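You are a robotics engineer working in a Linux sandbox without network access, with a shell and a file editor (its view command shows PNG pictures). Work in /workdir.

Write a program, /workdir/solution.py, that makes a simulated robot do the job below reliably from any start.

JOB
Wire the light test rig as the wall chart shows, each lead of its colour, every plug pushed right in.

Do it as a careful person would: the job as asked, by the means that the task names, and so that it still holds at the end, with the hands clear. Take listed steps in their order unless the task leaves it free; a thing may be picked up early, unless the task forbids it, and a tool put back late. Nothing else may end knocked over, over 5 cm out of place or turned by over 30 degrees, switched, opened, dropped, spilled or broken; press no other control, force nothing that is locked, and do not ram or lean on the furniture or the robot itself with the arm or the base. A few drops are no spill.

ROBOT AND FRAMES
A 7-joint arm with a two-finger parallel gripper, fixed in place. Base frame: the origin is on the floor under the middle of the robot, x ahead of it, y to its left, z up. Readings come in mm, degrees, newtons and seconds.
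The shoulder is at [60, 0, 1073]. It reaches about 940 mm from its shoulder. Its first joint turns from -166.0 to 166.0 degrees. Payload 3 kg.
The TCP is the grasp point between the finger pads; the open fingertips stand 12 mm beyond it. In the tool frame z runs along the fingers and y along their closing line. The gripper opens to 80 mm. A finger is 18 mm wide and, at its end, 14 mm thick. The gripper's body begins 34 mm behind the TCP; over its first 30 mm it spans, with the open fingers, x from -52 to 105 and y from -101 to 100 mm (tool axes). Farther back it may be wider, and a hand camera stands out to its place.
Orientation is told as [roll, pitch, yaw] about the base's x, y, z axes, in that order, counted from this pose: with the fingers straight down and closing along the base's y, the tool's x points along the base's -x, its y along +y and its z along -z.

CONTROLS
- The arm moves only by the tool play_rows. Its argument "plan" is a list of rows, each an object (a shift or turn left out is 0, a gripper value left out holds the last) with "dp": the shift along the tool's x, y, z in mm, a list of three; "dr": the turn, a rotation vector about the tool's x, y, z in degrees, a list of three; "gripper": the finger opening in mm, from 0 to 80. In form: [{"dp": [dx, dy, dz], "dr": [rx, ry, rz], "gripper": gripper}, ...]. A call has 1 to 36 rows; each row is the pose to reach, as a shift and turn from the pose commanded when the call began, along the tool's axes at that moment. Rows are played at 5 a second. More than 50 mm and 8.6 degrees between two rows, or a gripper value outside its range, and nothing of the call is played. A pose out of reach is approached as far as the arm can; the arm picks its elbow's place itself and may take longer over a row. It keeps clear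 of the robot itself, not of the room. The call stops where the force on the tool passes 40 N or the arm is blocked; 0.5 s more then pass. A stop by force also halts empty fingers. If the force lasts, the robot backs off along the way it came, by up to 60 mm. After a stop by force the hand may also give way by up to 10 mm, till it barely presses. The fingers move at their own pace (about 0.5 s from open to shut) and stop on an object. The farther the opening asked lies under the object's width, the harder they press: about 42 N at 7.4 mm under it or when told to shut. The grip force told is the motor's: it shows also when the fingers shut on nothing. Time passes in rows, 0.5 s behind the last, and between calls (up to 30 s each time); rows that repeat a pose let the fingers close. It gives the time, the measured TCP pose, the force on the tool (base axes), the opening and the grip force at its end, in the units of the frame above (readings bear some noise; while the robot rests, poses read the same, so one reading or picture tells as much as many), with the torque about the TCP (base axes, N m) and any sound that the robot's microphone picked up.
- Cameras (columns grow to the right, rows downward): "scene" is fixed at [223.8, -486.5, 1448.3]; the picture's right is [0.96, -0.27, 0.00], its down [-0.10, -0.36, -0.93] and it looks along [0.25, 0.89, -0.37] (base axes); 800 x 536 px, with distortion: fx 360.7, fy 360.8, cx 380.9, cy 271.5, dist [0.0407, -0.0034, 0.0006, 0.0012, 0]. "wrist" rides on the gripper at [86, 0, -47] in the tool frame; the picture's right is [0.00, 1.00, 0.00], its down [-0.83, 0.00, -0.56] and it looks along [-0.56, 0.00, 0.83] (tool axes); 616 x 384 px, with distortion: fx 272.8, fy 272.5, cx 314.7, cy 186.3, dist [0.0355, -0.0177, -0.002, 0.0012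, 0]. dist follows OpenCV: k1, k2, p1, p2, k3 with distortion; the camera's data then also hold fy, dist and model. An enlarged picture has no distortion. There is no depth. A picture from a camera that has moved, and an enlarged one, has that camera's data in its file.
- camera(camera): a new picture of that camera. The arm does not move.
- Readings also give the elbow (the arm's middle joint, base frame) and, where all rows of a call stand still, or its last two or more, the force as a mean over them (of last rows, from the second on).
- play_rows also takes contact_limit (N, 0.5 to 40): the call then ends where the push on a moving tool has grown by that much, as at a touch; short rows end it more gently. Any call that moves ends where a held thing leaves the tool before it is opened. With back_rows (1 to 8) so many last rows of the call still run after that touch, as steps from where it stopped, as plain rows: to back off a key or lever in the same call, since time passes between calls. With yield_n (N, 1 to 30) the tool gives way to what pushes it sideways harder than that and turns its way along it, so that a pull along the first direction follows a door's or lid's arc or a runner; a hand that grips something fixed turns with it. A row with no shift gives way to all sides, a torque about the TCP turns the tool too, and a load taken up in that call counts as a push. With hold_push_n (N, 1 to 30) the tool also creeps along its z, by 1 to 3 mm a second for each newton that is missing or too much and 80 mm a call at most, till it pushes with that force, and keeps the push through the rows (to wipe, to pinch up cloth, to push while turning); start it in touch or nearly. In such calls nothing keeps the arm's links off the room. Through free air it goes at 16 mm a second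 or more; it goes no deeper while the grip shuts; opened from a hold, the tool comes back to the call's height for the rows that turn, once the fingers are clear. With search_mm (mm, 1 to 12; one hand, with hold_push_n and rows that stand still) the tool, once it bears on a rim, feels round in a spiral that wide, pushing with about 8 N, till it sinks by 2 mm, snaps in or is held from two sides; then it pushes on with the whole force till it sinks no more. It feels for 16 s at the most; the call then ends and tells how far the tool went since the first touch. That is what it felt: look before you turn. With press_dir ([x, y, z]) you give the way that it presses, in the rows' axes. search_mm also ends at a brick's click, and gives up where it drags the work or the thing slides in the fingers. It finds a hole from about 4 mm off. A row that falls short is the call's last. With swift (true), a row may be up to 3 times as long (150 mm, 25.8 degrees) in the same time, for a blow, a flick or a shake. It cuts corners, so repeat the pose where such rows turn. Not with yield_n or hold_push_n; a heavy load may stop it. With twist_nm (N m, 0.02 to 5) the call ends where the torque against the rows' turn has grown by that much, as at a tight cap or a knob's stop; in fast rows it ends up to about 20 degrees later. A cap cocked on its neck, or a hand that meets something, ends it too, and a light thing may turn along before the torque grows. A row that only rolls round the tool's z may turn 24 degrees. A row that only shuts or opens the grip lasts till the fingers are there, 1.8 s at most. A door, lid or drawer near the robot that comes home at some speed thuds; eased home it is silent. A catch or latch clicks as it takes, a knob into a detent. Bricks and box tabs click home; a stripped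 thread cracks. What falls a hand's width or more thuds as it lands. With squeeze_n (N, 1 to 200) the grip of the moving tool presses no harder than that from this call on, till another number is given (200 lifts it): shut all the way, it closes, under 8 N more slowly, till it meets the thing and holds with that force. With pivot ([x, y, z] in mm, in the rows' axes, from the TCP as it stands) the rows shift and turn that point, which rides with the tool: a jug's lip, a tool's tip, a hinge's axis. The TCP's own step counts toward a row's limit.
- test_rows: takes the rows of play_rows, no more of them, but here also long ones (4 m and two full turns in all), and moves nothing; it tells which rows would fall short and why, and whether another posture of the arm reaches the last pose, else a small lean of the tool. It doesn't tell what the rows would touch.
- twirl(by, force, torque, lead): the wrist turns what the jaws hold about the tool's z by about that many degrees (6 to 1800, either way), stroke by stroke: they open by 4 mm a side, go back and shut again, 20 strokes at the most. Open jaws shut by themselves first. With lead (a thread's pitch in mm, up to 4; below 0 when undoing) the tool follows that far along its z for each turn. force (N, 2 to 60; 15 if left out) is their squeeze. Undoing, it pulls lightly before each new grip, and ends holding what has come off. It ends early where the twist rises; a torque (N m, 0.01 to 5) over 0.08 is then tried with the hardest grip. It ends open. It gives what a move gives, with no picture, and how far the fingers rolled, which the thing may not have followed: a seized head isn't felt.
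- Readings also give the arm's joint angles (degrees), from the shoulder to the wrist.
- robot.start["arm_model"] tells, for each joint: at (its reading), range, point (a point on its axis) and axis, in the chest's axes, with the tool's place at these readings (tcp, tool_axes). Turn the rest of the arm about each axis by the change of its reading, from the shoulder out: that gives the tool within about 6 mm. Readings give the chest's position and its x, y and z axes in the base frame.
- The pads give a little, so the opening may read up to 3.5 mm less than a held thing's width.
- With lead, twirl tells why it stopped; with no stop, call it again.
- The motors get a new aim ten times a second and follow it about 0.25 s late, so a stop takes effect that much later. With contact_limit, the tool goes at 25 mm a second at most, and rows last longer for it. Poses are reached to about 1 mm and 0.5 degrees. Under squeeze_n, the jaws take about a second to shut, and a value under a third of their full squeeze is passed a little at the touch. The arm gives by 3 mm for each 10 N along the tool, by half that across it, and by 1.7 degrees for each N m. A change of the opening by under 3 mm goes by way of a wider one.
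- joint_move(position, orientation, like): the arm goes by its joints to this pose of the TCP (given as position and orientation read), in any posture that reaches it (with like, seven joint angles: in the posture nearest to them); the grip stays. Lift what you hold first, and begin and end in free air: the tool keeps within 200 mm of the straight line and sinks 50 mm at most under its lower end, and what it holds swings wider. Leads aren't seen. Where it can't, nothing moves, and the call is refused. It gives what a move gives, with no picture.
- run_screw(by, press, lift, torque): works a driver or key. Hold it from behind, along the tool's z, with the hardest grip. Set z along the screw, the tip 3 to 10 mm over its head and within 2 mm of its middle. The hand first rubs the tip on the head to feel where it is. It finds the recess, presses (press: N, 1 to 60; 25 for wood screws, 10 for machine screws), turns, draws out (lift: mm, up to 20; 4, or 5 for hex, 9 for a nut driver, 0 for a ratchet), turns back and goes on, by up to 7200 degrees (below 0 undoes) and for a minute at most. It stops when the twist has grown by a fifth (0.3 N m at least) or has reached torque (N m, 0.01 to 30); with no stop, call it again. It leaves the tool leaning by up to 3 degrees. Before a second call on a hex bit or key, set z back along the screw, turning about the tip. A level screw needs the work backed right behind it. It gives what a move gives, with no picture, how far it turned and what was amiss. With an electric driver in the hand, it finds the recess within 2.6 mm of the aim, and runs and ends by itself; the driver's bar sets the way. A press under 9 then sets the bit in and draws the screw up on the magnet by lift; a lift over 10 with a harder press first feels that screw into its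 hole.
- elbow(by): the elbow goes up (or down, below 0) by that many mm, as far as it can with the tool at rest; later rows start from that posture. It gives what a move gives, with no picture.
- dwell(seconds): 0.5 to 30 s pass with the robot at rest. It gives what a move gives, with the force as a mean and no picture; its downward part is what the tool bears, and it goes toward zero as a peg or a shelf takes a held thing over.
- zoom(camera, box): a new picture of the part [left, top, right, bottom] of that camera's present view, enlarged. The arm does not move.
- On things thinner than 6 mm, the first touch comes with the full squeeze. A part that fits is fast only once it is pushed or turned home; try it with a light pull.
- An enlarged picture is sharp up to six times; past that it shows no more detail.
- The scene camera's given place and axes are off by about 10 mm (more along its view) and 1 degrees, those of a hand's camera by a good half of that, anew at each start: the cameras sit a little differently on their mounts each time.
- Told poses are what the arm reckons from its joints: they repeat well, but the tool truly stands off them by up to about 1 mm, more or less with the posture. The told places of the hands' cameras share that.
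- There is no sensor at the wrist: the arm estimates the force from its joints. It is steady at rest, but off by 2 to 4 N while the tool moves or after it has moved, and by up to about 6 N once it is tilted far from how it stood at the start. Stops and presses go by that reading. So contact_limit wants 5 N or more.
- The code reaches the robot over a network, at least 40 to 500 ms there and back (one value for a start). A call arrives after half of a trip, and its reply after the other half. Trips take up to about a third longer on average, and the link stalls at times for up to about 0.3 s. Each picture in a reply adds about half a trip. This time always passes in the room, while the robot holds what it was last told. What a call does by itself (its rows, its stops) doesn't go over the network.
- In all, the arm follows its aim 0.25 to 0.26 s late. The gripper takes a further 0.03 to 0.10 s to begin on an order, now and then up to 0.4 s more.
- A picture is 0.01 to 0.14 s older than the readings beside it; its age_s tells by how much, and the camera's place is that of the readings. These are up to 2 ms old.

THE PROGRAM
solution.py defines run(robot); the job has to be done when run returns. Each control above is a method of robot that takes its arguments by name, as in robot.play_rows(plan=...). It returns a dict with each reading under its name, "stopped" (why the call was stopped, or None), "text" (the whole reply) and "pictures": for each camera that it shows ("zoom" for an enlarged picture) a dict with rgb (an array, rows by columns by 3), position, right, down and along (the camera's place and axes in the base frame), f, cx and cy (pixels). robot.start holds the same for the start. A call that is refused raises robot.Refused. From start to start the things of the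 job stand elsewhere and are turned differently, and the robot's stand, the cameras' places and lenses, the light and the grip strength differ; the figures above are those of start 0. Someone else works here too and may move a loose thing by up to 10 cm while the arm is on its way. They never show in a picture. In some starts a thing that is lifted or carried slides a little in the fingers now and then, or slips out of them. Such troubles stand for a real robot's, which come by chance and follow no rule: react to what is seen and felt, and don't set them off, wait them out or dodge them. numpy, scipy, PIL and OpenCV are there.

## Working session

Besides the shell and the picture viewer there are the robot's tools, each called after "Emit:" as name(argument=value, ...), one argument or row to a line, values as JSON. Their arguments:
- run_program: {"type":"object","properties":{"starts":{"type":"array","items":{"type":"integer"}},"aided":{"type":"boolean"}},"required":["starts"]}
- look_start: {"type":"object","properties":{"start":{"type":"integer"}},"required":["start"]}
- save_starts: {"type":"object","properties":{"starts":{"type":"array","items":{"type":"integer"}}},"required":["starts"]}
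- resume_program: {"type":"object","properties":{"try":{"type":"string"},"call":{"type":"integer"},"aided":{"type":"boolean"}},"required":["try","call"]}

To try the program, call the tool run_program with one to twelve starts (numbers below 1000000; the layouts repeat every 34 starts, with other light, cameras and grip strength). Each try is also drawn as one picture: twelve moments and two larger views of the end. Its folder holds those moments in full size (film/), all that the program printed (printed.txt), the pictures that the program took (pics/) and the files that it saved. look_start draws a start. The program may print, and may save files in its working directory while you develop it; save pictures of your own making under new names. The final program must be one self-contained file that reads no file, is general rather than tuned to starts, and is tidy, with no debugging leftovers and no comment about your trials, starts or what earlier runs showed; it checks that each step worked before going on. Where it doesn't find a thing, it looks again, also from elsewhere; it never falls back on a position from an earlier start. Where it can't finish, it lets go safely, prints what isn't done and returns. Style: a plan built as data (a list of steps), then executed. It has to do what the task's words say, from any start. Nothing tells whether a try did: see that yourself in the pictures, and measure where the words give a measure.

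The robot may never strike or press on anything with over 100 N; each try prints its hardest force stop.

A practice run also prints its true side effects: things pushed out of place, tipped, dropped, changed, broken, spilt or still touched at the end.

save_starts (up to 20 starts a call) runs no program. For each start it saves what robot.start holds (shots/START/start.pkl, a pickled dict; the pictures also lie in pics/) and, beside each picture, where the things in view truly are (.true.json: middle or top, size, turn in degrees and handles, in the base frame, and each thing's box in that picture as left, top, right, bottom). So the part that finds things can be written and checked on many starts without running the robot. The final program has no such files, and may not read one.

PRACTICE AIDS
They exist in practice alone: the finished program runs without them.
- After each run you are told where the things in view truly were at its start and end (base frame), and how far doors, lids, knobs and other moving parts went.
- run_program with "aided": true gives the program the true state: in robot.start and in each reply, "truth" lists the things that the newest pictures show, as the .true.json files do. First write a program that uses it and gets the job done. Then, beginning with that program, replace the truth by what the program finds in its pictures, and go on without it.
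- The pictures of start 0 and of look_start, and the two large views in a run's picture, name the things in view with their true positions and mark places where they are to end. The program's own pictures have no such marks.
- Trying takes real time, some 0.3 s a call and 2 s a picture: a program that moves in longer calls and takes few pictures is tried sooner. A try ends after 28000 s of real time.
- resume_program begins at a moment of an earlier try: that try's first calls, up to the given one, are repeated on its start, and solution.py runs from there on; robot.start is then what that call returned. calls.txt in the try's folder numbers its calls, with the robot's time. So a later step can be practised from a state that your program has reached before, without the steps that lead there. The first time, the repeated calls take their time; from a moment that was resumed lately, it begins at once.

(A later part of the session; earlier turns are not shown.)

Emit:
run_program(
  starts=[30,28,22,32,4,23,7,35],
  aided=true,
)

```text
start 30: the program ran to its end; ended at 721 s after 356 calls; force stops 0; side effects: none; picture: runs/015_start30/film.png
truly, at the start (base frame, mm): black test lead middle [281.0, 668.0, 743.0]; black barrel plug middle [206.0, 615.0, 747.0], turned 131.0 degrees; black barrel plug middle [240.0, 576.0, 747.0], turned 131.0 degrees; black test lead middle [264.0, 530.0, 743.0]; black barrel plug middle [204.0, 451.0, 747.0], turned 158.0 degrees; black barrel plug middle [252.0, 432.0, 747.0], turned 158.0 degrees; green test lead middle [595.0, 266.0, 743.0]; green barrel plug middle [479.0, 276.0, 747.0], turned 97.0 degrees; green barrel plug middle [478.0, 223.0, 747.0], turned 102.0 degrees; blue test lead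 middle [619.0, 236.0, 743.0]; blue barrel plug middle [549.0, 139.0, 747.0], turned 157.0 degrees; blue barrel plug middle [593.0, 117.0, 747.0], turned 154.0 degrees; red test lead middle [507.0, 419.0, 743.0]; red barrel plug middle [386.0, 420.0, 747.0], turned 103.0 degrees; red barrel plug middle [398.0, 369.0, 747.0], turned 102.0 degrees
truly, at the end (base frame, mm): black test lead middle [257.0, 629.0, 761.0]; black barrel plug middle [340.0, 673.0, 782.0], turned -45.0 degrees; black barrel plug middle [280.0, 732.0, 782.0], turned -45.0 degrees; black test lead middle [340.0, 542.0, 762.0]; black barrel plug middle [427.0, 585.0, 782.0], turned -45.0 degrees; black barrel plug middle [376.0, 636.0, 782.0], turned -45.0 degrees; green test lead middle [500.0, 384.0, 760.0]; green barrel plug middle [653.0, 359.0, 782.0], turned -45.0 degrees; green barrel plug middle [458.0, 554.0, 782.0], turned -45.0 degrees; blue test lead middle [540.0, 354.0, 763.0]; blue barrel plug middle [720.0, 292.0, 782.0], turned 134.0 degrees; blue barrel plug middle [489.0, 523.0, 782.0], turned -45.0 degrees; red test lead middle [564.0, 367.0, 765.0]; red barrel plug middle [586.0, 427.0, 782.0], turned -45.0 degrees; red barrel plug middle [521.0, 492.0, 782.0], turned 135.0 degrees; blue t-shirt middle [756.0, 25.0, 788.0], its own corners (two of the hem, then the upper outer ends) [[684.0, 86.0, 748.0], [777.0, 31.0, 746.0], [608.0, -10.0, 756.0], [749.0, 116.0, 745.0]], the middle of its top edge [812.0, -76.0, 748.0], 12% lying open
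truly, parts that move: door lever turns from 0 (shut) to 40 (open) degrees: -0 at the start, -0 to -0 on the way, -0 at the end
The rig is wired as the chart shows.
after forced presses 5

start 28: the program ran to its end; ended at 770 s after 386 calls; force stops 0; side effects: none; picture: runs/015_start28/film.png
truly, at the start (base frame, mm): black test lead middle [170.0, 621.0, 743.0]; black barrel plug middle [123.0, 534.0, 747.0], turned 167.0 degrees; black barrel plug middle [173.0, 522.0, 747.0], turned 167.0 degrees; black test lead middle [333.0, 551.0, 743.0]; black barrel plug middle [268.0, 478.0, 747.0], turned 158.0 degrees; black barrel plug middle [316.0, 459.0, 747.0], turned 158.0 degrees; green test lead middle [528.0, 346.0, 743.0]; green barrel plug middle [445.0, 269.0, 747.0], turned 167.0 degrees; green barrel plug middle [495.0, 257.0, 747.0], turned 167.0 degrees; blue test lead middle [651.0, 234.0, 743.0]; blue barrel plug middle [601.0, 147.0, 747.0], turned 145.0 degrees; blue barrel plug middle [644.0, 118.0, 747.0], turned 145.0 degrees; red test lead middle [426.0, 429.0, 743.0]; red barrel plug middle [334.0, 366.0, 747.0], turned 125.0 degrees; red barrel plug middle [364.0, 324.0, 747.0], turned 125.0 degrees; blue t-shirt middle [721.0, -10.0, 788.0], its own corners (two of the hem, then the upper outer ends) [[649.0, 51.0, 748.0], [742.0, -4.0, 746.0], [573.0, -45.0, 756.0], [714.0, 81.0, 745.0]], the middle of its top edge [776.0, -111.0, 748.0], 12% lying open
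truly, at the end (base frame, mm): black test lead middle [213.0, 598.0, 761.0]; black barrel plug middle [304.0, 637.0, 781.0], turned -45.0 degrees; black barrel plug middle [244.0, 697.0, 782.0], turned -46.0 degrees; black test lead middle [303.0, 512.0, 761.0]; black barrel plug middle [392.0, 550.0, 782.0], turned -45.0 degrees; black barrel plug middle [341.0, 601.0, 782.0], turned -45.0 degrees; green test lead middle [452.0, 363.0, 776.0]; green barrel plug middle [423.0, 518.0, 782.0], turned -45.0 degrees; green barrel plug middle [617.0, 324.0, 782.0], turned -45.0 degrees; blue test lead middle [538.0, 335.0, 779.0]; blue barrel plug middle [454.0, 487.0, 782.0], turned -45.0 degrees; blue barrel plug middle [685.0, 257.0, 782.0], turned -45.0 degrees; red test lead middle [501.0, 320.0, 766.0]; red barrel plug middle [550.0, 391.0, 782.0], turned -45.0 degrees; red barrel plug middle [485.0, 456.0, 782.0], turned 135.0 degrees; blue t-shirt middle [721.0, -10.0, 788.0], its own corners (two of the hem, then the upper outer ends) [[649.0, 51.0, 748.0], [742.0, -4.0, 746.0], [573.0, -45.0, 756.0], [714.0, 81.0, 745.0]], the middle of its top edge [776.0, -111.0, 748.0], 12% lying open
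The rig is wired as the chart shows.
after forced presses 5

start 22: the program ran to its end; ended at 762 s after 390 calls; force stops 0; side effects: none; picture: runs/015_start22/film.png
truly, at the start (base frame, mm): black test lead middle [181.0, 721.0, 744.0]; black barrel plug middle [85.0, 693.0, 747.0], turned 122.0 degrees; black barrel plug middle [114.0, 650.0, 747.0], turned 122.0 degrees; black test lead middle [235.0, 687.0, 744.0]; black barrel plug middle [163.0, 625.0, 747.0], turned 147.0 degrees; black barrel plug middle [200.0, 590.0, 747.0], turned 148.0 degrees; green test lead middle [465.0, 334.0, 743.0]; green barrel plug middle [349.0, 301.0, 747.0], turned 118.0 degrees; green barrel plug middle [373.0, 256.0, 747.0], turned 118.0 degrees; blue test lead middle [586.0, 283.0, 743.0]; blue barrel plug middle [469.0, 253.0, 747.0], turned 117.0 degrees; blue barrel plug middle [492.0, 207.0, 747.0], turned 117.0 degrees; red test lead middle [385.0, 567.0, 743.0]; red barrel plug middle [271.0, 539.0, 747.0], turned 142.0 degrees; red barrel plug middle [311.0, 508.0, 747.0], turned 142.0 degrees
truly, at the end (base frame, mm): black test lead middle [215.0, 701.0, 764.0]; black barrel plug middle [269.0, 743.0, 782.0], turned 135.0 degrees; black barrel plug middle [209.0, 803.0, 783.0], turned 134.0 degrees; black test lead middle [277.0, 638.0, 762.0]; black barrel plug middle [357.0, 656.0, 782.0], turned -45.0 degrees; black barrel plug middle [306.0, 707.0, 782.0], turned 135.0 degrees; green test lead middle [431.0, 450.0, 761.0]; green barrel plug middle [582.0, 430.0, 782.0], turned -45.0 degrees; green barrel plug middle [388.0, 625.0, 782.0], turned 135.0 degrees; blue test lead middle [480.0, 422.0, 764.0]; blue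 barrel plug middle [419.0, 593.0, 782.0], turned -45.0 degrees; blue barrel plug middle [649.0, 363.0, 783.0], turned -45.0 degrees; red test lead middle [417.0, 489.0, 759.0]; red barrel plug middle [450.0, 562.0, 782.0], turned -45.0 degrees; red barrel plug middle [515.0, 497.0, 782.0], turned -45.0 degrees; blue t-shirt middle [685.0, 96.0, 788.0], its own corners (two of the hem, then the upper outer ends) [[613.0, 157.0, 748.0], [706.0, 102.0, 746.0], [537.0, 61.0, 756.0], [679.0, 187.0, 745.0]], the middle of its top edge [741.0, -5.0, 748.0], 12% lying open
The rig is wired as the chart shows.
after forced presses 5

start 32: the program ran to its end; ended at 968 s after 414 calls; force stops 0; side effects: none; picture: runs/015_start32/film.png
truly, at the start (base frame, mm): black test lead middle [250.0, 600.0, 743.0]; black barrel plug middle [151.0, 598.0, 747.0], turned 107.0 degrees; black barrel plug middle [166.0, 548.0, 747.0], turned 107.0 degrees; black test lead middle [360.0, 592.0, 743.0]; black barrel plug middle [276.0, 537.0, 747.0], turned 150.0 degrees; black barrel plug middle [321.0, 512.0, 747.0], turned 150.0 degrees; green test lead middle [589.0, 426.0, 775.0]; green barrel plug middle [508.0, 355.0, 747.0], turned 146.0 degrees; green barrel plug middle [551.0, 325.0, 747.0], turned 146.0 degrees; blue test lead middle [668.0, 294.0, 743.0]; blue barrel plug middle [583.0, 236.0, 747.0], turned 161.0 degrees; blue barrel plug middle [632.0, 220.0, 747.0], turned 161.0 degrees; red test lead middle [424.0, 376.0, 743.0]; red barrel plug middle [305.0, 361.0, 747.0], turned 110.0 degrees; red barrel plug middle [322.0, 312.0, 747.0], turned 109.0 degrees
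truly, at the end (base frame, mm): black test lead middle [252.0, 631.0, 765.0]; black barrel plug middle [340.0, 673.0, 782.0], turned -45.0 degrees; black barrel plug middle [280.0, 732.0, 783.0], turned 112.0 degrees; black test lead middle [329.0, 558.0, 762.0]; black barrel plug middle [427.0, 585.0, 782.0], turned -45.0 degrees; black barrel plug middle [376.0, 636.0, 783.0], turned -45.0 degrees; green test lead middle [493.0, 402.0, 773.0]; green barrel plug middle [458.0, 554.0, 783.0], turned 140.0 degrees; green barrel plug middle [653.0, 359.0, 782.0], turned 136.0 degrees; blue test lead middle [547.0, 346.0, 780.0]; blue barrel plug middle [720.0, 292.0, 781.0], turned -45.0 degrees; blue barrel plug middle [489.0, 522.0, 783.0], turned -46.0 degrees; red test lead middle [479.0, 409.0, 768.0]; red barrel plug middle [586.0, 426.0, 782.0], turned -45.0 degrees; red barrel plug middle [521.0, 492.0, 782.0], turned -45.0 degrees; blue t-shirt middle [756.0, 25.0, 788.0], its own corners (two of the hem, then the upper outer ends) [[684.0, 86.0, 748.0], [777.0, 31.0, 746.0], [608.0, -10.0, 756.0], [749.0, 116.0, 745.0]], the middle of its top edge [812.0, -76.0, 748.0], 12% lying open
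truly, parts that move: door lever turns from 0 (shut) to 40 (open) degrees: -0 at the start, -0 to -0 on the way, -0 at the end
The rig is wired as the chart shows.
after forced presses 5

start 4: the program ran to its end; ended at 740 s after 368 calls; force stops 0; side effects: none; picture: runs/015_start4/film.png
truly, at the start (base frame, mm): black test lead middle [226.0, 580.0, 743.0]; black barrel plug middle [134.0, 543.0, 747.0], turned 127.0 degrees; black barrel plug middle [165.0, 501.0, 747.0], turned 127.0 degrees; black test lead middle [342.0, 533.0, 743.0]; black barrel plug middle [255.0, 486.0, 747.0], turned 134.0 degrees; black barrel plug middle [291.0, 448.0, 747.0], turned 134.0 degrees; green test lead middle [555.0, 392.0, 743.0]; green barrel plug middle [442.0, 357.0, 747.0], turned 141.0 degrees; green barrel plug middle [482.0, 325.0, 747.0], turned 141.0 degrees; blue test lead middle [674.0, 245.0, 743.0]; blue barrel plug middle [558.0, 212.0, 747.0], turned 118.0 degrees; blue barrel plug middle [582.0, 166.0, 747.0], turned 118.0 degrees; red test lead middle [416.0, 416.0, 743.0]; red barrel plug middle [333.0, 328.0, 747.0], turned 149.0 degrees; red barrel plug middle [377.0, 302.0, 747.0], turned 149.0 degrees
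truly, at the end (base frame, mm): black test lead middle [246.0, 635.0, 763.0]; black barrel plug middle [340.0, 673.0, 782.0], turned -45.0 degrees; black barrel plug middle [280.0, 732.0, 783.0], turned -45.0 degrees; black test lead middle [338.0, 543.0, 763.0]; black barrel plug middle [427.0, 585.0, 783.0], turned -45.0 degrees; black barrel plug middle [376.0, 636.0, 782.0], turned -45.0 degrees; green test lead middle [503.0, 386.0, 754.0]; green barrel plug middle [653.0, 359.0, 783.0], turned -45.0 degrees; green barrel plug middle [458.0, 554.0, 782.0], turned -45.0 degrees; blue test lead middle [542.0, 351.0, 766.0]; blue barrel plug middle [720.0, 292.0, 782.0], turned -45.0 degrees; blue barrel plug middle [489.0, 523.0, 782.0], turned -45.0 degrees; red test lead middle [486.0, 422.0, 759.0]; red barrel plug middle [586.0, 427.0, 782.0], turned -45.0 degrees; red barrel plug middle [520.0, 492.0, 783.0], turned -45.0 degrees; blue t-shirt middle [756.0, 25.0, 788.0], its own corners (two of the hem, then the upper outer ends) [[684.0, 86.0, 748.0], [777.0, 31.0, 746.0], [608.0, -10.0, 756.0], [749.0, 116.0, 745.0]], the middle of its top edge [812.0, -76.0, 748.0], 12% lying open
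truly, parts that move: door lever turns from 0 (shut) to 40 (open) degrees: -0 at the start, -0 to -0 on the way, -0 at the end
The rig is wired as the chart shows.
after forced presses 5

start 23: the program ran to its end; ended at 752 s after 391 calls; force stops 0; side effects: none; picture: runs/015_start23/film.png
truly, at the start (base frame, mm): black test lead middle [149.0, 648.0, 746.0]; black barrel plug middle [52.0, 648.0, 747.0], turned 111.0 degrees; black barrel plug middle [63.0, 589.0, 748.0], turned 108.0 degrees; black test lead middle [161.0, 656.0, 743.0]; black barrel plug middle [115.0, 567.0, 747.0], turned 168.0 degrees; black barrel plug middle [166.0, 558.0, 747.0], turned 166.0 degrees; green test lead middle [382.0, 422.0, 743.0]; green barrel plug middle [289.0, 345.0, 747.0], turned 139.0 degrees; green barrel plug middle [327.0, 313.0, 747.0], turned 149.0 degrees; blue test lead middle [469.0, 400.0, 743.0]; blue barrel plug middle [425.0, 287.0, 747.0], turned 170.0 degrees; blue barrel plug middle [476.0, 279.0, 747.0], turned 172.0 degrees; red test lead middle [279.0, 512.0, 743.0]; red barrel plug middle [179.0, 444.0, 747.0], turned 137.0 degrees; red barrel plug middle [217.0, 409.0, 747.0], turned 137.0 degrees
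truly, at the end (base frame, mm): black test lead middle [175.0, 706.0, 763.0]; black barrel plug middle [269.0, 743.0, 782.0], turned -45.0 degrees; black barrel plug middle [209.0, 803.0, 782.0], turned -45.0 degrees; black test lead middle [308.0, 604.0, 770.0]; black barrel plug middle [356.0, 656.0, 782.0], turned -45.0 degrees; black barrel plug middle [306.0, 706.0, 782.0], turned 135.0 degrees; green test lead middle [459.0, 475.0, 766.0]; green barrel plug middle [582.0, 430.0, 782.0], turned -45.0 degrees; green barrel plug middle [388.0, 625.0, 782.0], turned -45.0 degrees; blue test lead middle [498.0, 438.0, 775.0]; blue barrel plug middle [649.0, 363.0, 782.0], turned -45.0 degrees; blue barrel plug middle [419.0, 593.0, 782.0], turned 135.0 degrees; red test lead middle [455.0, 490.0, 758.0]; red barrel plug middle [515.0, 497.0, 782.0], turned -45.0 degrees; red barrel plug middle [450.0, 562.0, 782.0], turned 135.0 degrees; blue t-shirt middle [685.0, 96.0, 788.0], its own corners (two of the hem, then the upper outer ends) [[613.0, 157.0, 748.0], [706.0, 102.0, 746.0], [537.0, 61.0, 756.0], [679.0, 187.0, 745.0]], the middle of its top edge [741.0, -5.0, 748.0], 12% lying open
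truly, parts that move: door lever turns from 0 (shut) to 40 (open) degrees: -0 at the start, -0 to -0 on the way, -0 at the end
The rig is wired as the chart shows.
after forced presses 5

start 7: the program ran to its end; ended at 758 s after 384 calls; force stops 0; side effects: none; picture: runs/015_start7/film.png
truly, at the start (base frame, mm): black test lead middle [223.0, 745.0, 744.0]; black barrel plug middle [137.0, 696.0, 747.0], turned 135.0 degrees; black barrel plug middle [173.0, 659.0, 747.0], turned 135.0 degrees; black test lead middle [188.0, 673.0, 743.0]; black barrel plug middle [147.0, 582.0, 747.0], turned 171.0 degrees; black barrel plug middle [199.0, 574.0, 747.0], turned 171.0 degrees; green test lead middle [548.0, 345.0, 743.0]; green barrel plug middle [427.0, 350.0, 747.0], turned 100.0 degrees; green barrel plug middle [436.0, 299.0, 747.0], turned 100.0 degrees; blue test lead middle [682.0, 340.0, 744.0]; blue barrel plug middle [619.0, 252.0, 747.0], turned 169.0 degrees; blue barrel plug middle [669.0, 242.0, 747.0], turned 169.0 degrees; red test lead middle [327.0, 552.0, 743.0]; red barrel plug middle [240.0, 468.0, 747.0], turned 146.0 degrees; red barrel plug middle [283.0, 439.0, 747.0], turned 146.0 degrees
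truly, at the end (base frame, mm): black test lead middle [297.0, 698.0, 772.0]; black barrel plug middle [339.0, 743.0, 782.0], turned -45.0 degrees; black barrel plug middle [280.0, 803.0, 782.0], turned 134.0 degrees; black test lead middle [332.0, 654.0, 767.0]; black barrel plug middle [376.0, 706.0, 783.0], turned -45.0 degrees; black barrel plug middle [427.0, 656.0, 782.0], turned 135.0 degrees; green test lead middle [530.0, 477.0, 757.0]; green barrel plug middle [653.0, 430.0, 782.0], turned -45.0 degrees; green barrel plug middle [458.0, 625.0, 782.0], turned -45.0 degrees; blue test lead middle [561.0, 431.0, 759.0]; blue barrel plug middle [489.0, 593.0, 782.0], turned -45.0 degrees; blue barrel plug middle [720.0, 363.0, 782.0], turned -45.0 degrees; red test lead middle [523.0, 529.0, 767.0]; red barrel plug middle [585.0, 497.0, 783.0], turned -45.0 degrees; red barrel plug middle [520.0, 563.0, 782.0], turned 134.0 degrees; blue t-shirt middle [756.0, 96.0, 788.0], its own corners (two of the hem, then the upper outer ends) [[684.0, 157.0, 748.0], [777.0, 102.0, 746.0], [608.0, 61.0, 756.0], [749.0, 187.0, 745.0]], the middle of its top edge [812.0, -5.0, 748.0], 12% lying open
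truly, parts that move: door lever turns from 0 (shut) to 40 (open) degrees: -0 at the start, -0 to -0 on the way, -0 at the end
The rig is wired as the chart shows.
after forced presses 5

start 35: the program ran to its end; ended at 830 s after 365 calls; force stops 0; side effects: none; picture: runs/015_start35/film.png
truly, at the start (base frame, mm): black test lead middle [633.0, 404.0, 743.0]; black barrel plug middle [536.0, 426.0, 747.0], turned 92.0 degrees; black barrel plug middle [538.0, 375.0, 747.0], turned 92.0 degrees; black test lead middle [719.0, 250.0, 743.0]; black barrel plug middle [648.0, 320.0, 747.0], turned 62.0 degrees; black barrel plug middle [624.0, 274.0, 747.0], turned 60.0 degrees; green test lead middle [721.0, -43.0, 743.0]; green barrel plug middle [620.0, -35.0, 747.0], turned 85.0 degrees; green barrel plug middle [616.0, -87.0, 747.0], turned 85.0 degrees; blue test lead middle [689.0, -205.0, 743.0]; blue barrel plug middle [584.0, -144.0, 747.0], turned 72.0 degrees; blue barrel plug middle [569.0, -194.0, 747.0], turned 72.0 degrees; red test lead middle [724.0, 117.0, 743.0]; red barrel plug middle [618.0, 134.0, 747.0], turned 121.0 degrees; red barrel plug middle [645.0, 90.0, 747.0], turned 121.0 degrees
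truly, at the end (base frame, mm): black test lead middle [673.0, 376.0, 762.0]; black barrel plug middle [766.0, 336.0, 782.0], turned -90.0 degrees; black barrel plug middle [766.0, 420.0, 782.0], turned -90.0 degrees; black test lead middle [673.0, 245.0, 763.0]; black barrel plug middle [766.0, 212.0, 782.0], turned -90.0 degrees; black barrel plug middle [766.0, 284.0, 782.0], turned -90.0 degrees; green test lead middle [719.0, 22.0, 757.0]; green barrel plug middle [766.0, -107.0, 783.0], turned -89.0 degrees; green barrel plug middle [766.0, 168.0, 782.0], turned -90.0 degrees; blue test lead middle [684.0, -39.0, 757.0]; blue barrel plug middle [766.0, -202.0, 782.0], turned -90.0 degrees; blue barrel plug middle [766.0, 124.0, 782.0], turned -90.0 degrees; red test lead middle [737.0, 77.0, 761.0]; red barrel plug middle [766.0, 80.0, 783.0], turned -90.0 degrees; red barrel plug middle [766.0, -12.0, 782.0], turned -90.0 degrees; blue t-shirt middle [603.0, -417.0, 788.0], its own corners (two of the hem, then the upper outer ends) [[595.0, -322.0, 748.0], [622.0, -427.0, 746.0], [473.0, -336.0, 756.0], [662.0, -347.0, 745.0]], the middle of its top edge [570.0, -527.0, 748.0], 12% lying open
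truly, parts that move: door lever turns from 0 (shut) to 40 (open) degrees: -0 at the start, -0 to -0 on the way, -0 at the end
The rig is wired as the chart shows.
after forced presses 5
```

```bash
cd /workdir && ls && ls dev src && wc -l src/*.py && mkdir -p tmp/src_015 && cp src/*.py tmp/src_015/ && cat dev/build.sh
```

```text
__pycache__
dev
pics
runs
shots
solution.py
src
start0
tmp
dev:
base.py
brief.sh
build.sh
cam.py
carrywatch.py
debug.py
ed.py
ex1.py
ex2.py
ex3.py
ex4.py
extra1.py
extra2.py
extra3.py
fin.py
kin.py
layouts.py
lib.py
mont.py
sv.py
t1.py
t10.py
t11.py
t12.py
t13.py
t14.py
t15.py
t16.py
t17.py
t18.py
t19.py
t2.py
t20.py
t21.py
t22.py
t23.py
t24.py
t25.py
t26.py
t27.py
t28.py
t29.py
t3.py
t30.py
t31.py
t4.py
t5.py
t6.py
t7.py
t8.py
t9.py

src:
00_head.py
10_arm.py
20_view.py
30_rig.py
35_chart.py
40_bench.py
50_grasp.py
60_job.py
   90 src/00_head.py
  112 src/10_arm.py
   84 src/20_view.py
   85 src/30_rig.py
   41 src/35_chart.py
  270 src/40_bench.py
  213 src/50_grasp.py
  432 src/60_job.py
 1327 total
#!/bin/bash
cd /workdir
if [ "$1" = clean ]; then cat src/*.py > solution.py; else
(cat src/*.py; python - "$1" <<'P'
import sys
print(open('dev/debug.py').read().replace('EXTRA',open(sys.argv[1]).read() if sys.argv[1] else ''))
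P
) > solution.py; fi
python -m py_compile solution.py && wc -l solution.py
```

```bash
cd /workdir && cat src/00_head.py src/10_arm.py src/20_view.py
```

```text
"""Wire the light test rig as its wall chart shows.

Lengths are in mm and angles in degrees. The rig frame has s along the row of boxes (to the
right), n toward the wall (0 at the boxes' fronts) and z up from the bench. A heading is the way
that a plug's tip, or the hand camera's view, points when seen from above.
"""
import itertools
from collections import Counter
from contextlib import suppress
from dataclasses import dataclass, replace
from functools import partial
from typing import Callable

import cv2
import numpy as np
from scipy import ndimage, optimize
from scipy.spatial.transform import Rotation

UP = np.array([0.0, 0.0, 1.0])
COLOURS = ("red", "green", "blue", "black")

# The rig's build: places of the sockets along s, and the spans of its boxes.
SOCKETS = {"supply OUT": -340.0, "dimmer IN": -256.0, "dimmer OUT": -204.0, "splitter IN": -132.0,
           "splitter A": -88.0, "splitter B": -44.0, "splitter C": 0.0,
           "red IN": 92.0, "green IN": 187.0, "blue IN": 282.0}
SOCKET_Z = 42.0
BOX_DEPTH, WALL = 80.0, 120.0
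BENCH_LEFT, BENCH_RIGHT, BENCH_FRONT = -418, 382, -328
USUAL_BENCH_HEIGHT = 740.0
PLUG_LENGTH, PLUG_BODY, PLUG_RADIUS = 48.0, 28.0, 7.0
CABLE_LENGTHS = {"red": 405.0, "green": 405.0, "blue": 405.0, "black": 315.0}
CABLE_STEP = 5.0


class Trouble(Exception):
    """A step did not work."""


def bearing(heading):
    return np.array([np.cos(np.radians(heading)), np.sin(np.radians(heading)), 0.0])


def heading_of(vector):
    return float(np.degrees(np.arctan2(vector[1], vector[0])))


def wrap(angle):
    return (angle + 180.0) % 360.0 - 180.0


def unit(vector):
    return vector / np.linalg.norm(vector, axis=-1, keepdims=True)


def disc(radius):
    reach = int(np.ceil(radius))
    y, x = np.mgrid[-reach:reach + 1, -reach:reach + 1]
    return (np.hypot(x, y) <= radius).astype(np.uint8)


def corners(low, high):
    return np.array(list(itertools.product(*zip(low, high))), float)


@dataclass
class Frame:
    """An upright frame: s to the right of its heading, n along it, z up."""
    origin: np.ndarray
    heading: float

    @property
    def axes(self):
        return np.array([bearing(self.heading - 90), bearing(self.heading), UP])

    def world(self, s, n, z):
        return self.origin + np.stack(np.broadcast_arrays(s, n, z), -1) @ self.axes

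    def local(self, points):
        return (np.asarray(points) - self.origin) @ self.axes.T

    def at(self, spots, z):
        return self.world(np.real(spots), np.imag(spots), z)

    def heading_of(self, way):
        return self.heading + float(np.angle(way / 1j, deg=True))

    def spot_of(self, points):
        return self.local(points) @ (1, 1j, 0)


# ---------------------------------------------------------------- the arm

TOOL_DOWN = np.diag([-1.0, 1.0, -1.0])
WRIST_BACK, WRIST_IN = 207.0, 88.0    # the wrist's middle lies behind the TCP, and in toward the shoulder
STRETCH_RANGE = (225.0, 705.0)        # from the shoulder to the wrist, with the elbow folded and straight


@dataclass
class Pose:
    """A pose of the hand. With a lean above 0 the fingers point ahead and the camera is low.

    The heading is not wrapped, so that the difference of two poses tells which way to turn.
    """
    place: np.ndarray
    heading: float
    lean: float = 0.0

    @property
    def axes(self):
        return Rotation.from_euler("ZY", [self.heading, -self.lean], degrees=True).as_matrix() @ TOOL_DOWN

    def shifted(self, by):
        return Pose(self.place + by, self.heading, self.lean)

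    def toward(self, other, step=40.0, turn=7.0):
        """The poses on the straight way to another one."""
        shift, swing, tilt = other.place - self.place, other.heading - self.heading, other.lean - self.lean
        count = int(np.ceil(max(np.linalg.norm(shift) / step, np.hypot(swing, tilt) / turn, 1)))
        return [Pose(self.place + shift * t, self.heading + swing * t, self.lean + tilt * t)
                for t in np.arange(1, count + 1) / count]


class Arm:
    """Moves the hand through poses and keeps the newest readings."""

    def __init__(self, robot):
        self.robot = robot
        self.shoulder = np.array(robot.start["chest position"]) + robot.start["arm_model"]["point"][0]
        self.take(robot.start)

    def take(self, reply):
        self.reply = reply
        self.joints = np.array(reply["joint angles"], float)
        self.width = float(reply["gripper_width"])
        self.force = np.array(reply.get("mean force", reply["ft_force"]), float)
        self.axes = Rotation.from_euler("xyz", reply["orientation"], degrees=True).as_matrix() @ TOOL_DOWN
        place, ahead = np.array(reply["position"], float), heading_of(self.axes[:, 1]) - 90
        wound = self.azimuth(place) - self.joints[4] * np.cos(np.radians(self.joints[5])) - self.joints[6]
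        lean = np.degrees(np.arctan2(self.axes[:, 2] @ bearing(ahead), -self.axes[2, 2]))
        self.pose = Pose(place, wound + wrap(ahead - wound), float(lean))
        return reply

    def azimuth(self, place):
        return heading_of(place - self.shoulder)

    def stretch(self, pose):
        """How far the wrist would stand from the shoulder."""
        joint = pose.place - WRIST_BACK * pose.axes[:, 2]
        return np.linalg.norm(joint - WRIST_IN * bearing(self.azimuth(joint)) - self.shoulder)

    def stands_at(self, pose):
        return np.linalg.norm(self.pose.place - pose.place) < 4 and abs(self.pose.heading - pose.heading) < 2.5

    def rows(self, poses):
        return [{"dp": (self.axes.T @ (pose.place - self.pose.place)).tolist(),
                 "dr": Rotation.from_matrix(self.axes.T @ pose.axes).as_rotvec(degrees=True).tolist()}
                for pose in poses]

    def play(self, rows, **options):
        try:
            return self.take(self.robot.play_rows(plan=rows, **options))
        except self.robot.Refused as refusal:
            raise Trouble(f"a move was refused: {refusal}") from refusal

    def move(self, *waypoints, opening=None, step=40.0, turn=7.0, **options):
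        """Go through the waypoints and settle; tells whether the last one was reached."""
        poses = []
        for before, after in zip((self.pose,) + waypoints, waypoints):
            poses += before.toward(after, step, turn)
        while poses:
            swing = np.cumsum(np.abs(np.diff([self.pose.heading] + [pose.heading for pose in poses])))
            count = min(34, int(np.sum(swing < 165)))
            part, poses = poses[:count], poses[count:]
            rows = self.rows(part if poses else part + part[-1:] * 2)
            if opening is not None:
                rows[0]["gripper"] = opening
            stopped = self.play(rows, **options)["stopped"]
            if not stopped and not self.stands_at(part[-1]):
                rest = self.pose.toward(part[-1], step, turn)[:34]
                stopped = self.play(self.rows(rest + rest[-1:] * 2), **options)["stopped"]
            if stopped or not self.stands_at(part[-1]):
                return False
        return True

    def go(self, *waypoints, **options):
        if not self.move(*waypoints, **options):
            raise Trouble("the hand did not get where it was sent")

    def grip(self, opening):
        self.play([{"gripper": float(opening)}] * 4)
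        return self.width

    def straighten(self):
        """Bring an elbow that has swung aside back over the arm. The hand must be in free air."""
        if abs(self.joints[2]) > 30:
            azimuth = self.azimuth(self.pose.place)
            like = [azimuth, 0, 0, self.joints[3], 0, self.joints[5], azimuth - self.pose.heading]
            with suppress(self.robot.Refused):
                self.take(self.robot.joint_move(position=self.reply["position"], orientation=self.reply["orientation"],
                                                like=[float(angle) for angle in like]))


# ---------------------------------------------------------------- pictures

class View:
    """A picture with its camera. `mount` corrects the camera's told place and axes."""

    def __init__(self, picture, mount=None, hand=None):
        self.rgb, self.hand = np.asarray(picture["rgb"]), hand
        self.told_place = np.array(picture["position"], float)
        self.told_axes = Rotation.from_matrix([picture["right"], picture["down"], picture["along"]]).as_matrix()
        self.focal = np.array([picture["f"], picture.get("fy", picture["f"])], float)
        self.centre = np.array([picture["cx"], picture["cy"]], float)
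        self.distortion = np.array(picture.get("dist", np.zeros(5)), float)
        self.correct(np.zeros(6) if mount is None else mount)

    def correct(self, mount):
        self.place = self.told_place + mount[:3] @ self.told_axes
        self.axes = Rotation.from_rotvec(mount[3:], degrees=True).as_matrix() @ self.told_axes

    def pixel(self, points):
        seen = (np.asarray(points, float) - self.place) @ self.axes.T
        x, y = np.moveaxis(np.clip(seen[..., :2] / np.maximum(seen[..., 2:], 1.0), -1.8, 1.8), -1, 0)
        k1, k2, p1, p2, k3 = self.distortion
        r = x * x + y * y
        gain = 1 + r * (k1 + r * (k2 + r * k3))
        bent = np.stack([x * gain + 2 * p1 * x * y + p2 * (r + 2 * x * x),
                         y * gain + 2 * p2 * x * y + p1 * (r + 2 * y * y)], -1)
        return bent * self.focal + self.centre

    def ray(self, pixels):
        bent = (np.asarray(pixels, float) - self.centre) / self.focal
        flat = cv2.undistortPoints(bent.reshape(-1, 1, 2), np.eye(3), self.distortion).reshape(bent.shape)
        return unit(np.concatenate([flat, np.ones_like(flat[..., :1])], -1) @ self.axes)

    def at_height(self, pixels, height):
        ray = self.ray(pixels)
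        return self.place + ray * ((height - self.place[2]) / ray[..., 2:])

    def sample(self, points, image=None):
        """The picture's values at a 2-D grid of points."""
        pixels = self.pixel(points).astype(np.float32)
        return cv2.remap(self.rgb if image is None else image, pixels[..., 0], pixels[..., 1], cv2.INTER_LINEAR)

    def outline(self, *solids):
        """A mask of the pixels that convex solids, given by their corners, cover."""
        mask = np.zeros(self.rgb.shape[:2], np.uint8)
        for solid in solids:
            cv2.fillConvexPoly(mask, cv2.convexHull(np.round(self.pixel(solid)).astype(np.int32)), 1)
        return mask

    def unhidden(self):
        """A mask of the pixels that the fingers leave free."""
        place, axes, width = self.hand
        finger = np.vstack([corners((-12, width / 2 - 3, -6), (10, width / 2 + 18, 13.5)),
                            corners((-13, width / 2 - 3, -45), (13, width / 2 + 32, -30))])
        mask = 1 - self.outline(*(place + finger * (1, side, 1) @ axes.T for side in (1, -1)))
        mask[[0, 1, -2, -1]] = mask[:, [0, 1, -2, -1]] = 0
        return mask


class Eye:
    """The hand camera."""

    def __init__(self, arm):
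        self.arm, self.mount = arm, np.zeros(6)
        view = View(arm.robot.start["pictures"]["wrist"])
        self.seat = arm.axes.T @ (view.place - arm.pose.place), view.axes @ arm.axes

    def view_of(self, picture):
        return View(picture, self.mount, (self.arm.pose.place, self.arm.axes, self.arm.width))

    def look(self):
        return self.view_of(self.arm.robot.camera(camera="wrist")["pictures"]["wrist"])

    def pose_for(self, place, heading, tilt):
        """The hand's pose that puts the camera there, looking `tilt` ahead of straight down."""
        along = self.seat[1][2]
        pose = Pose(place, heading, tilt - np.degrees(np.arctan2(-along[0], along[2])))
        return pose.shifted(-pose.axes @ self.seat[0])


def purity(rgb):
    """By how much red, green and blue each exceed the other two."""
    return rgb - np.maximum(np.roll(rgb, 1, -1), np.roll(rgb, 2, -1))
```

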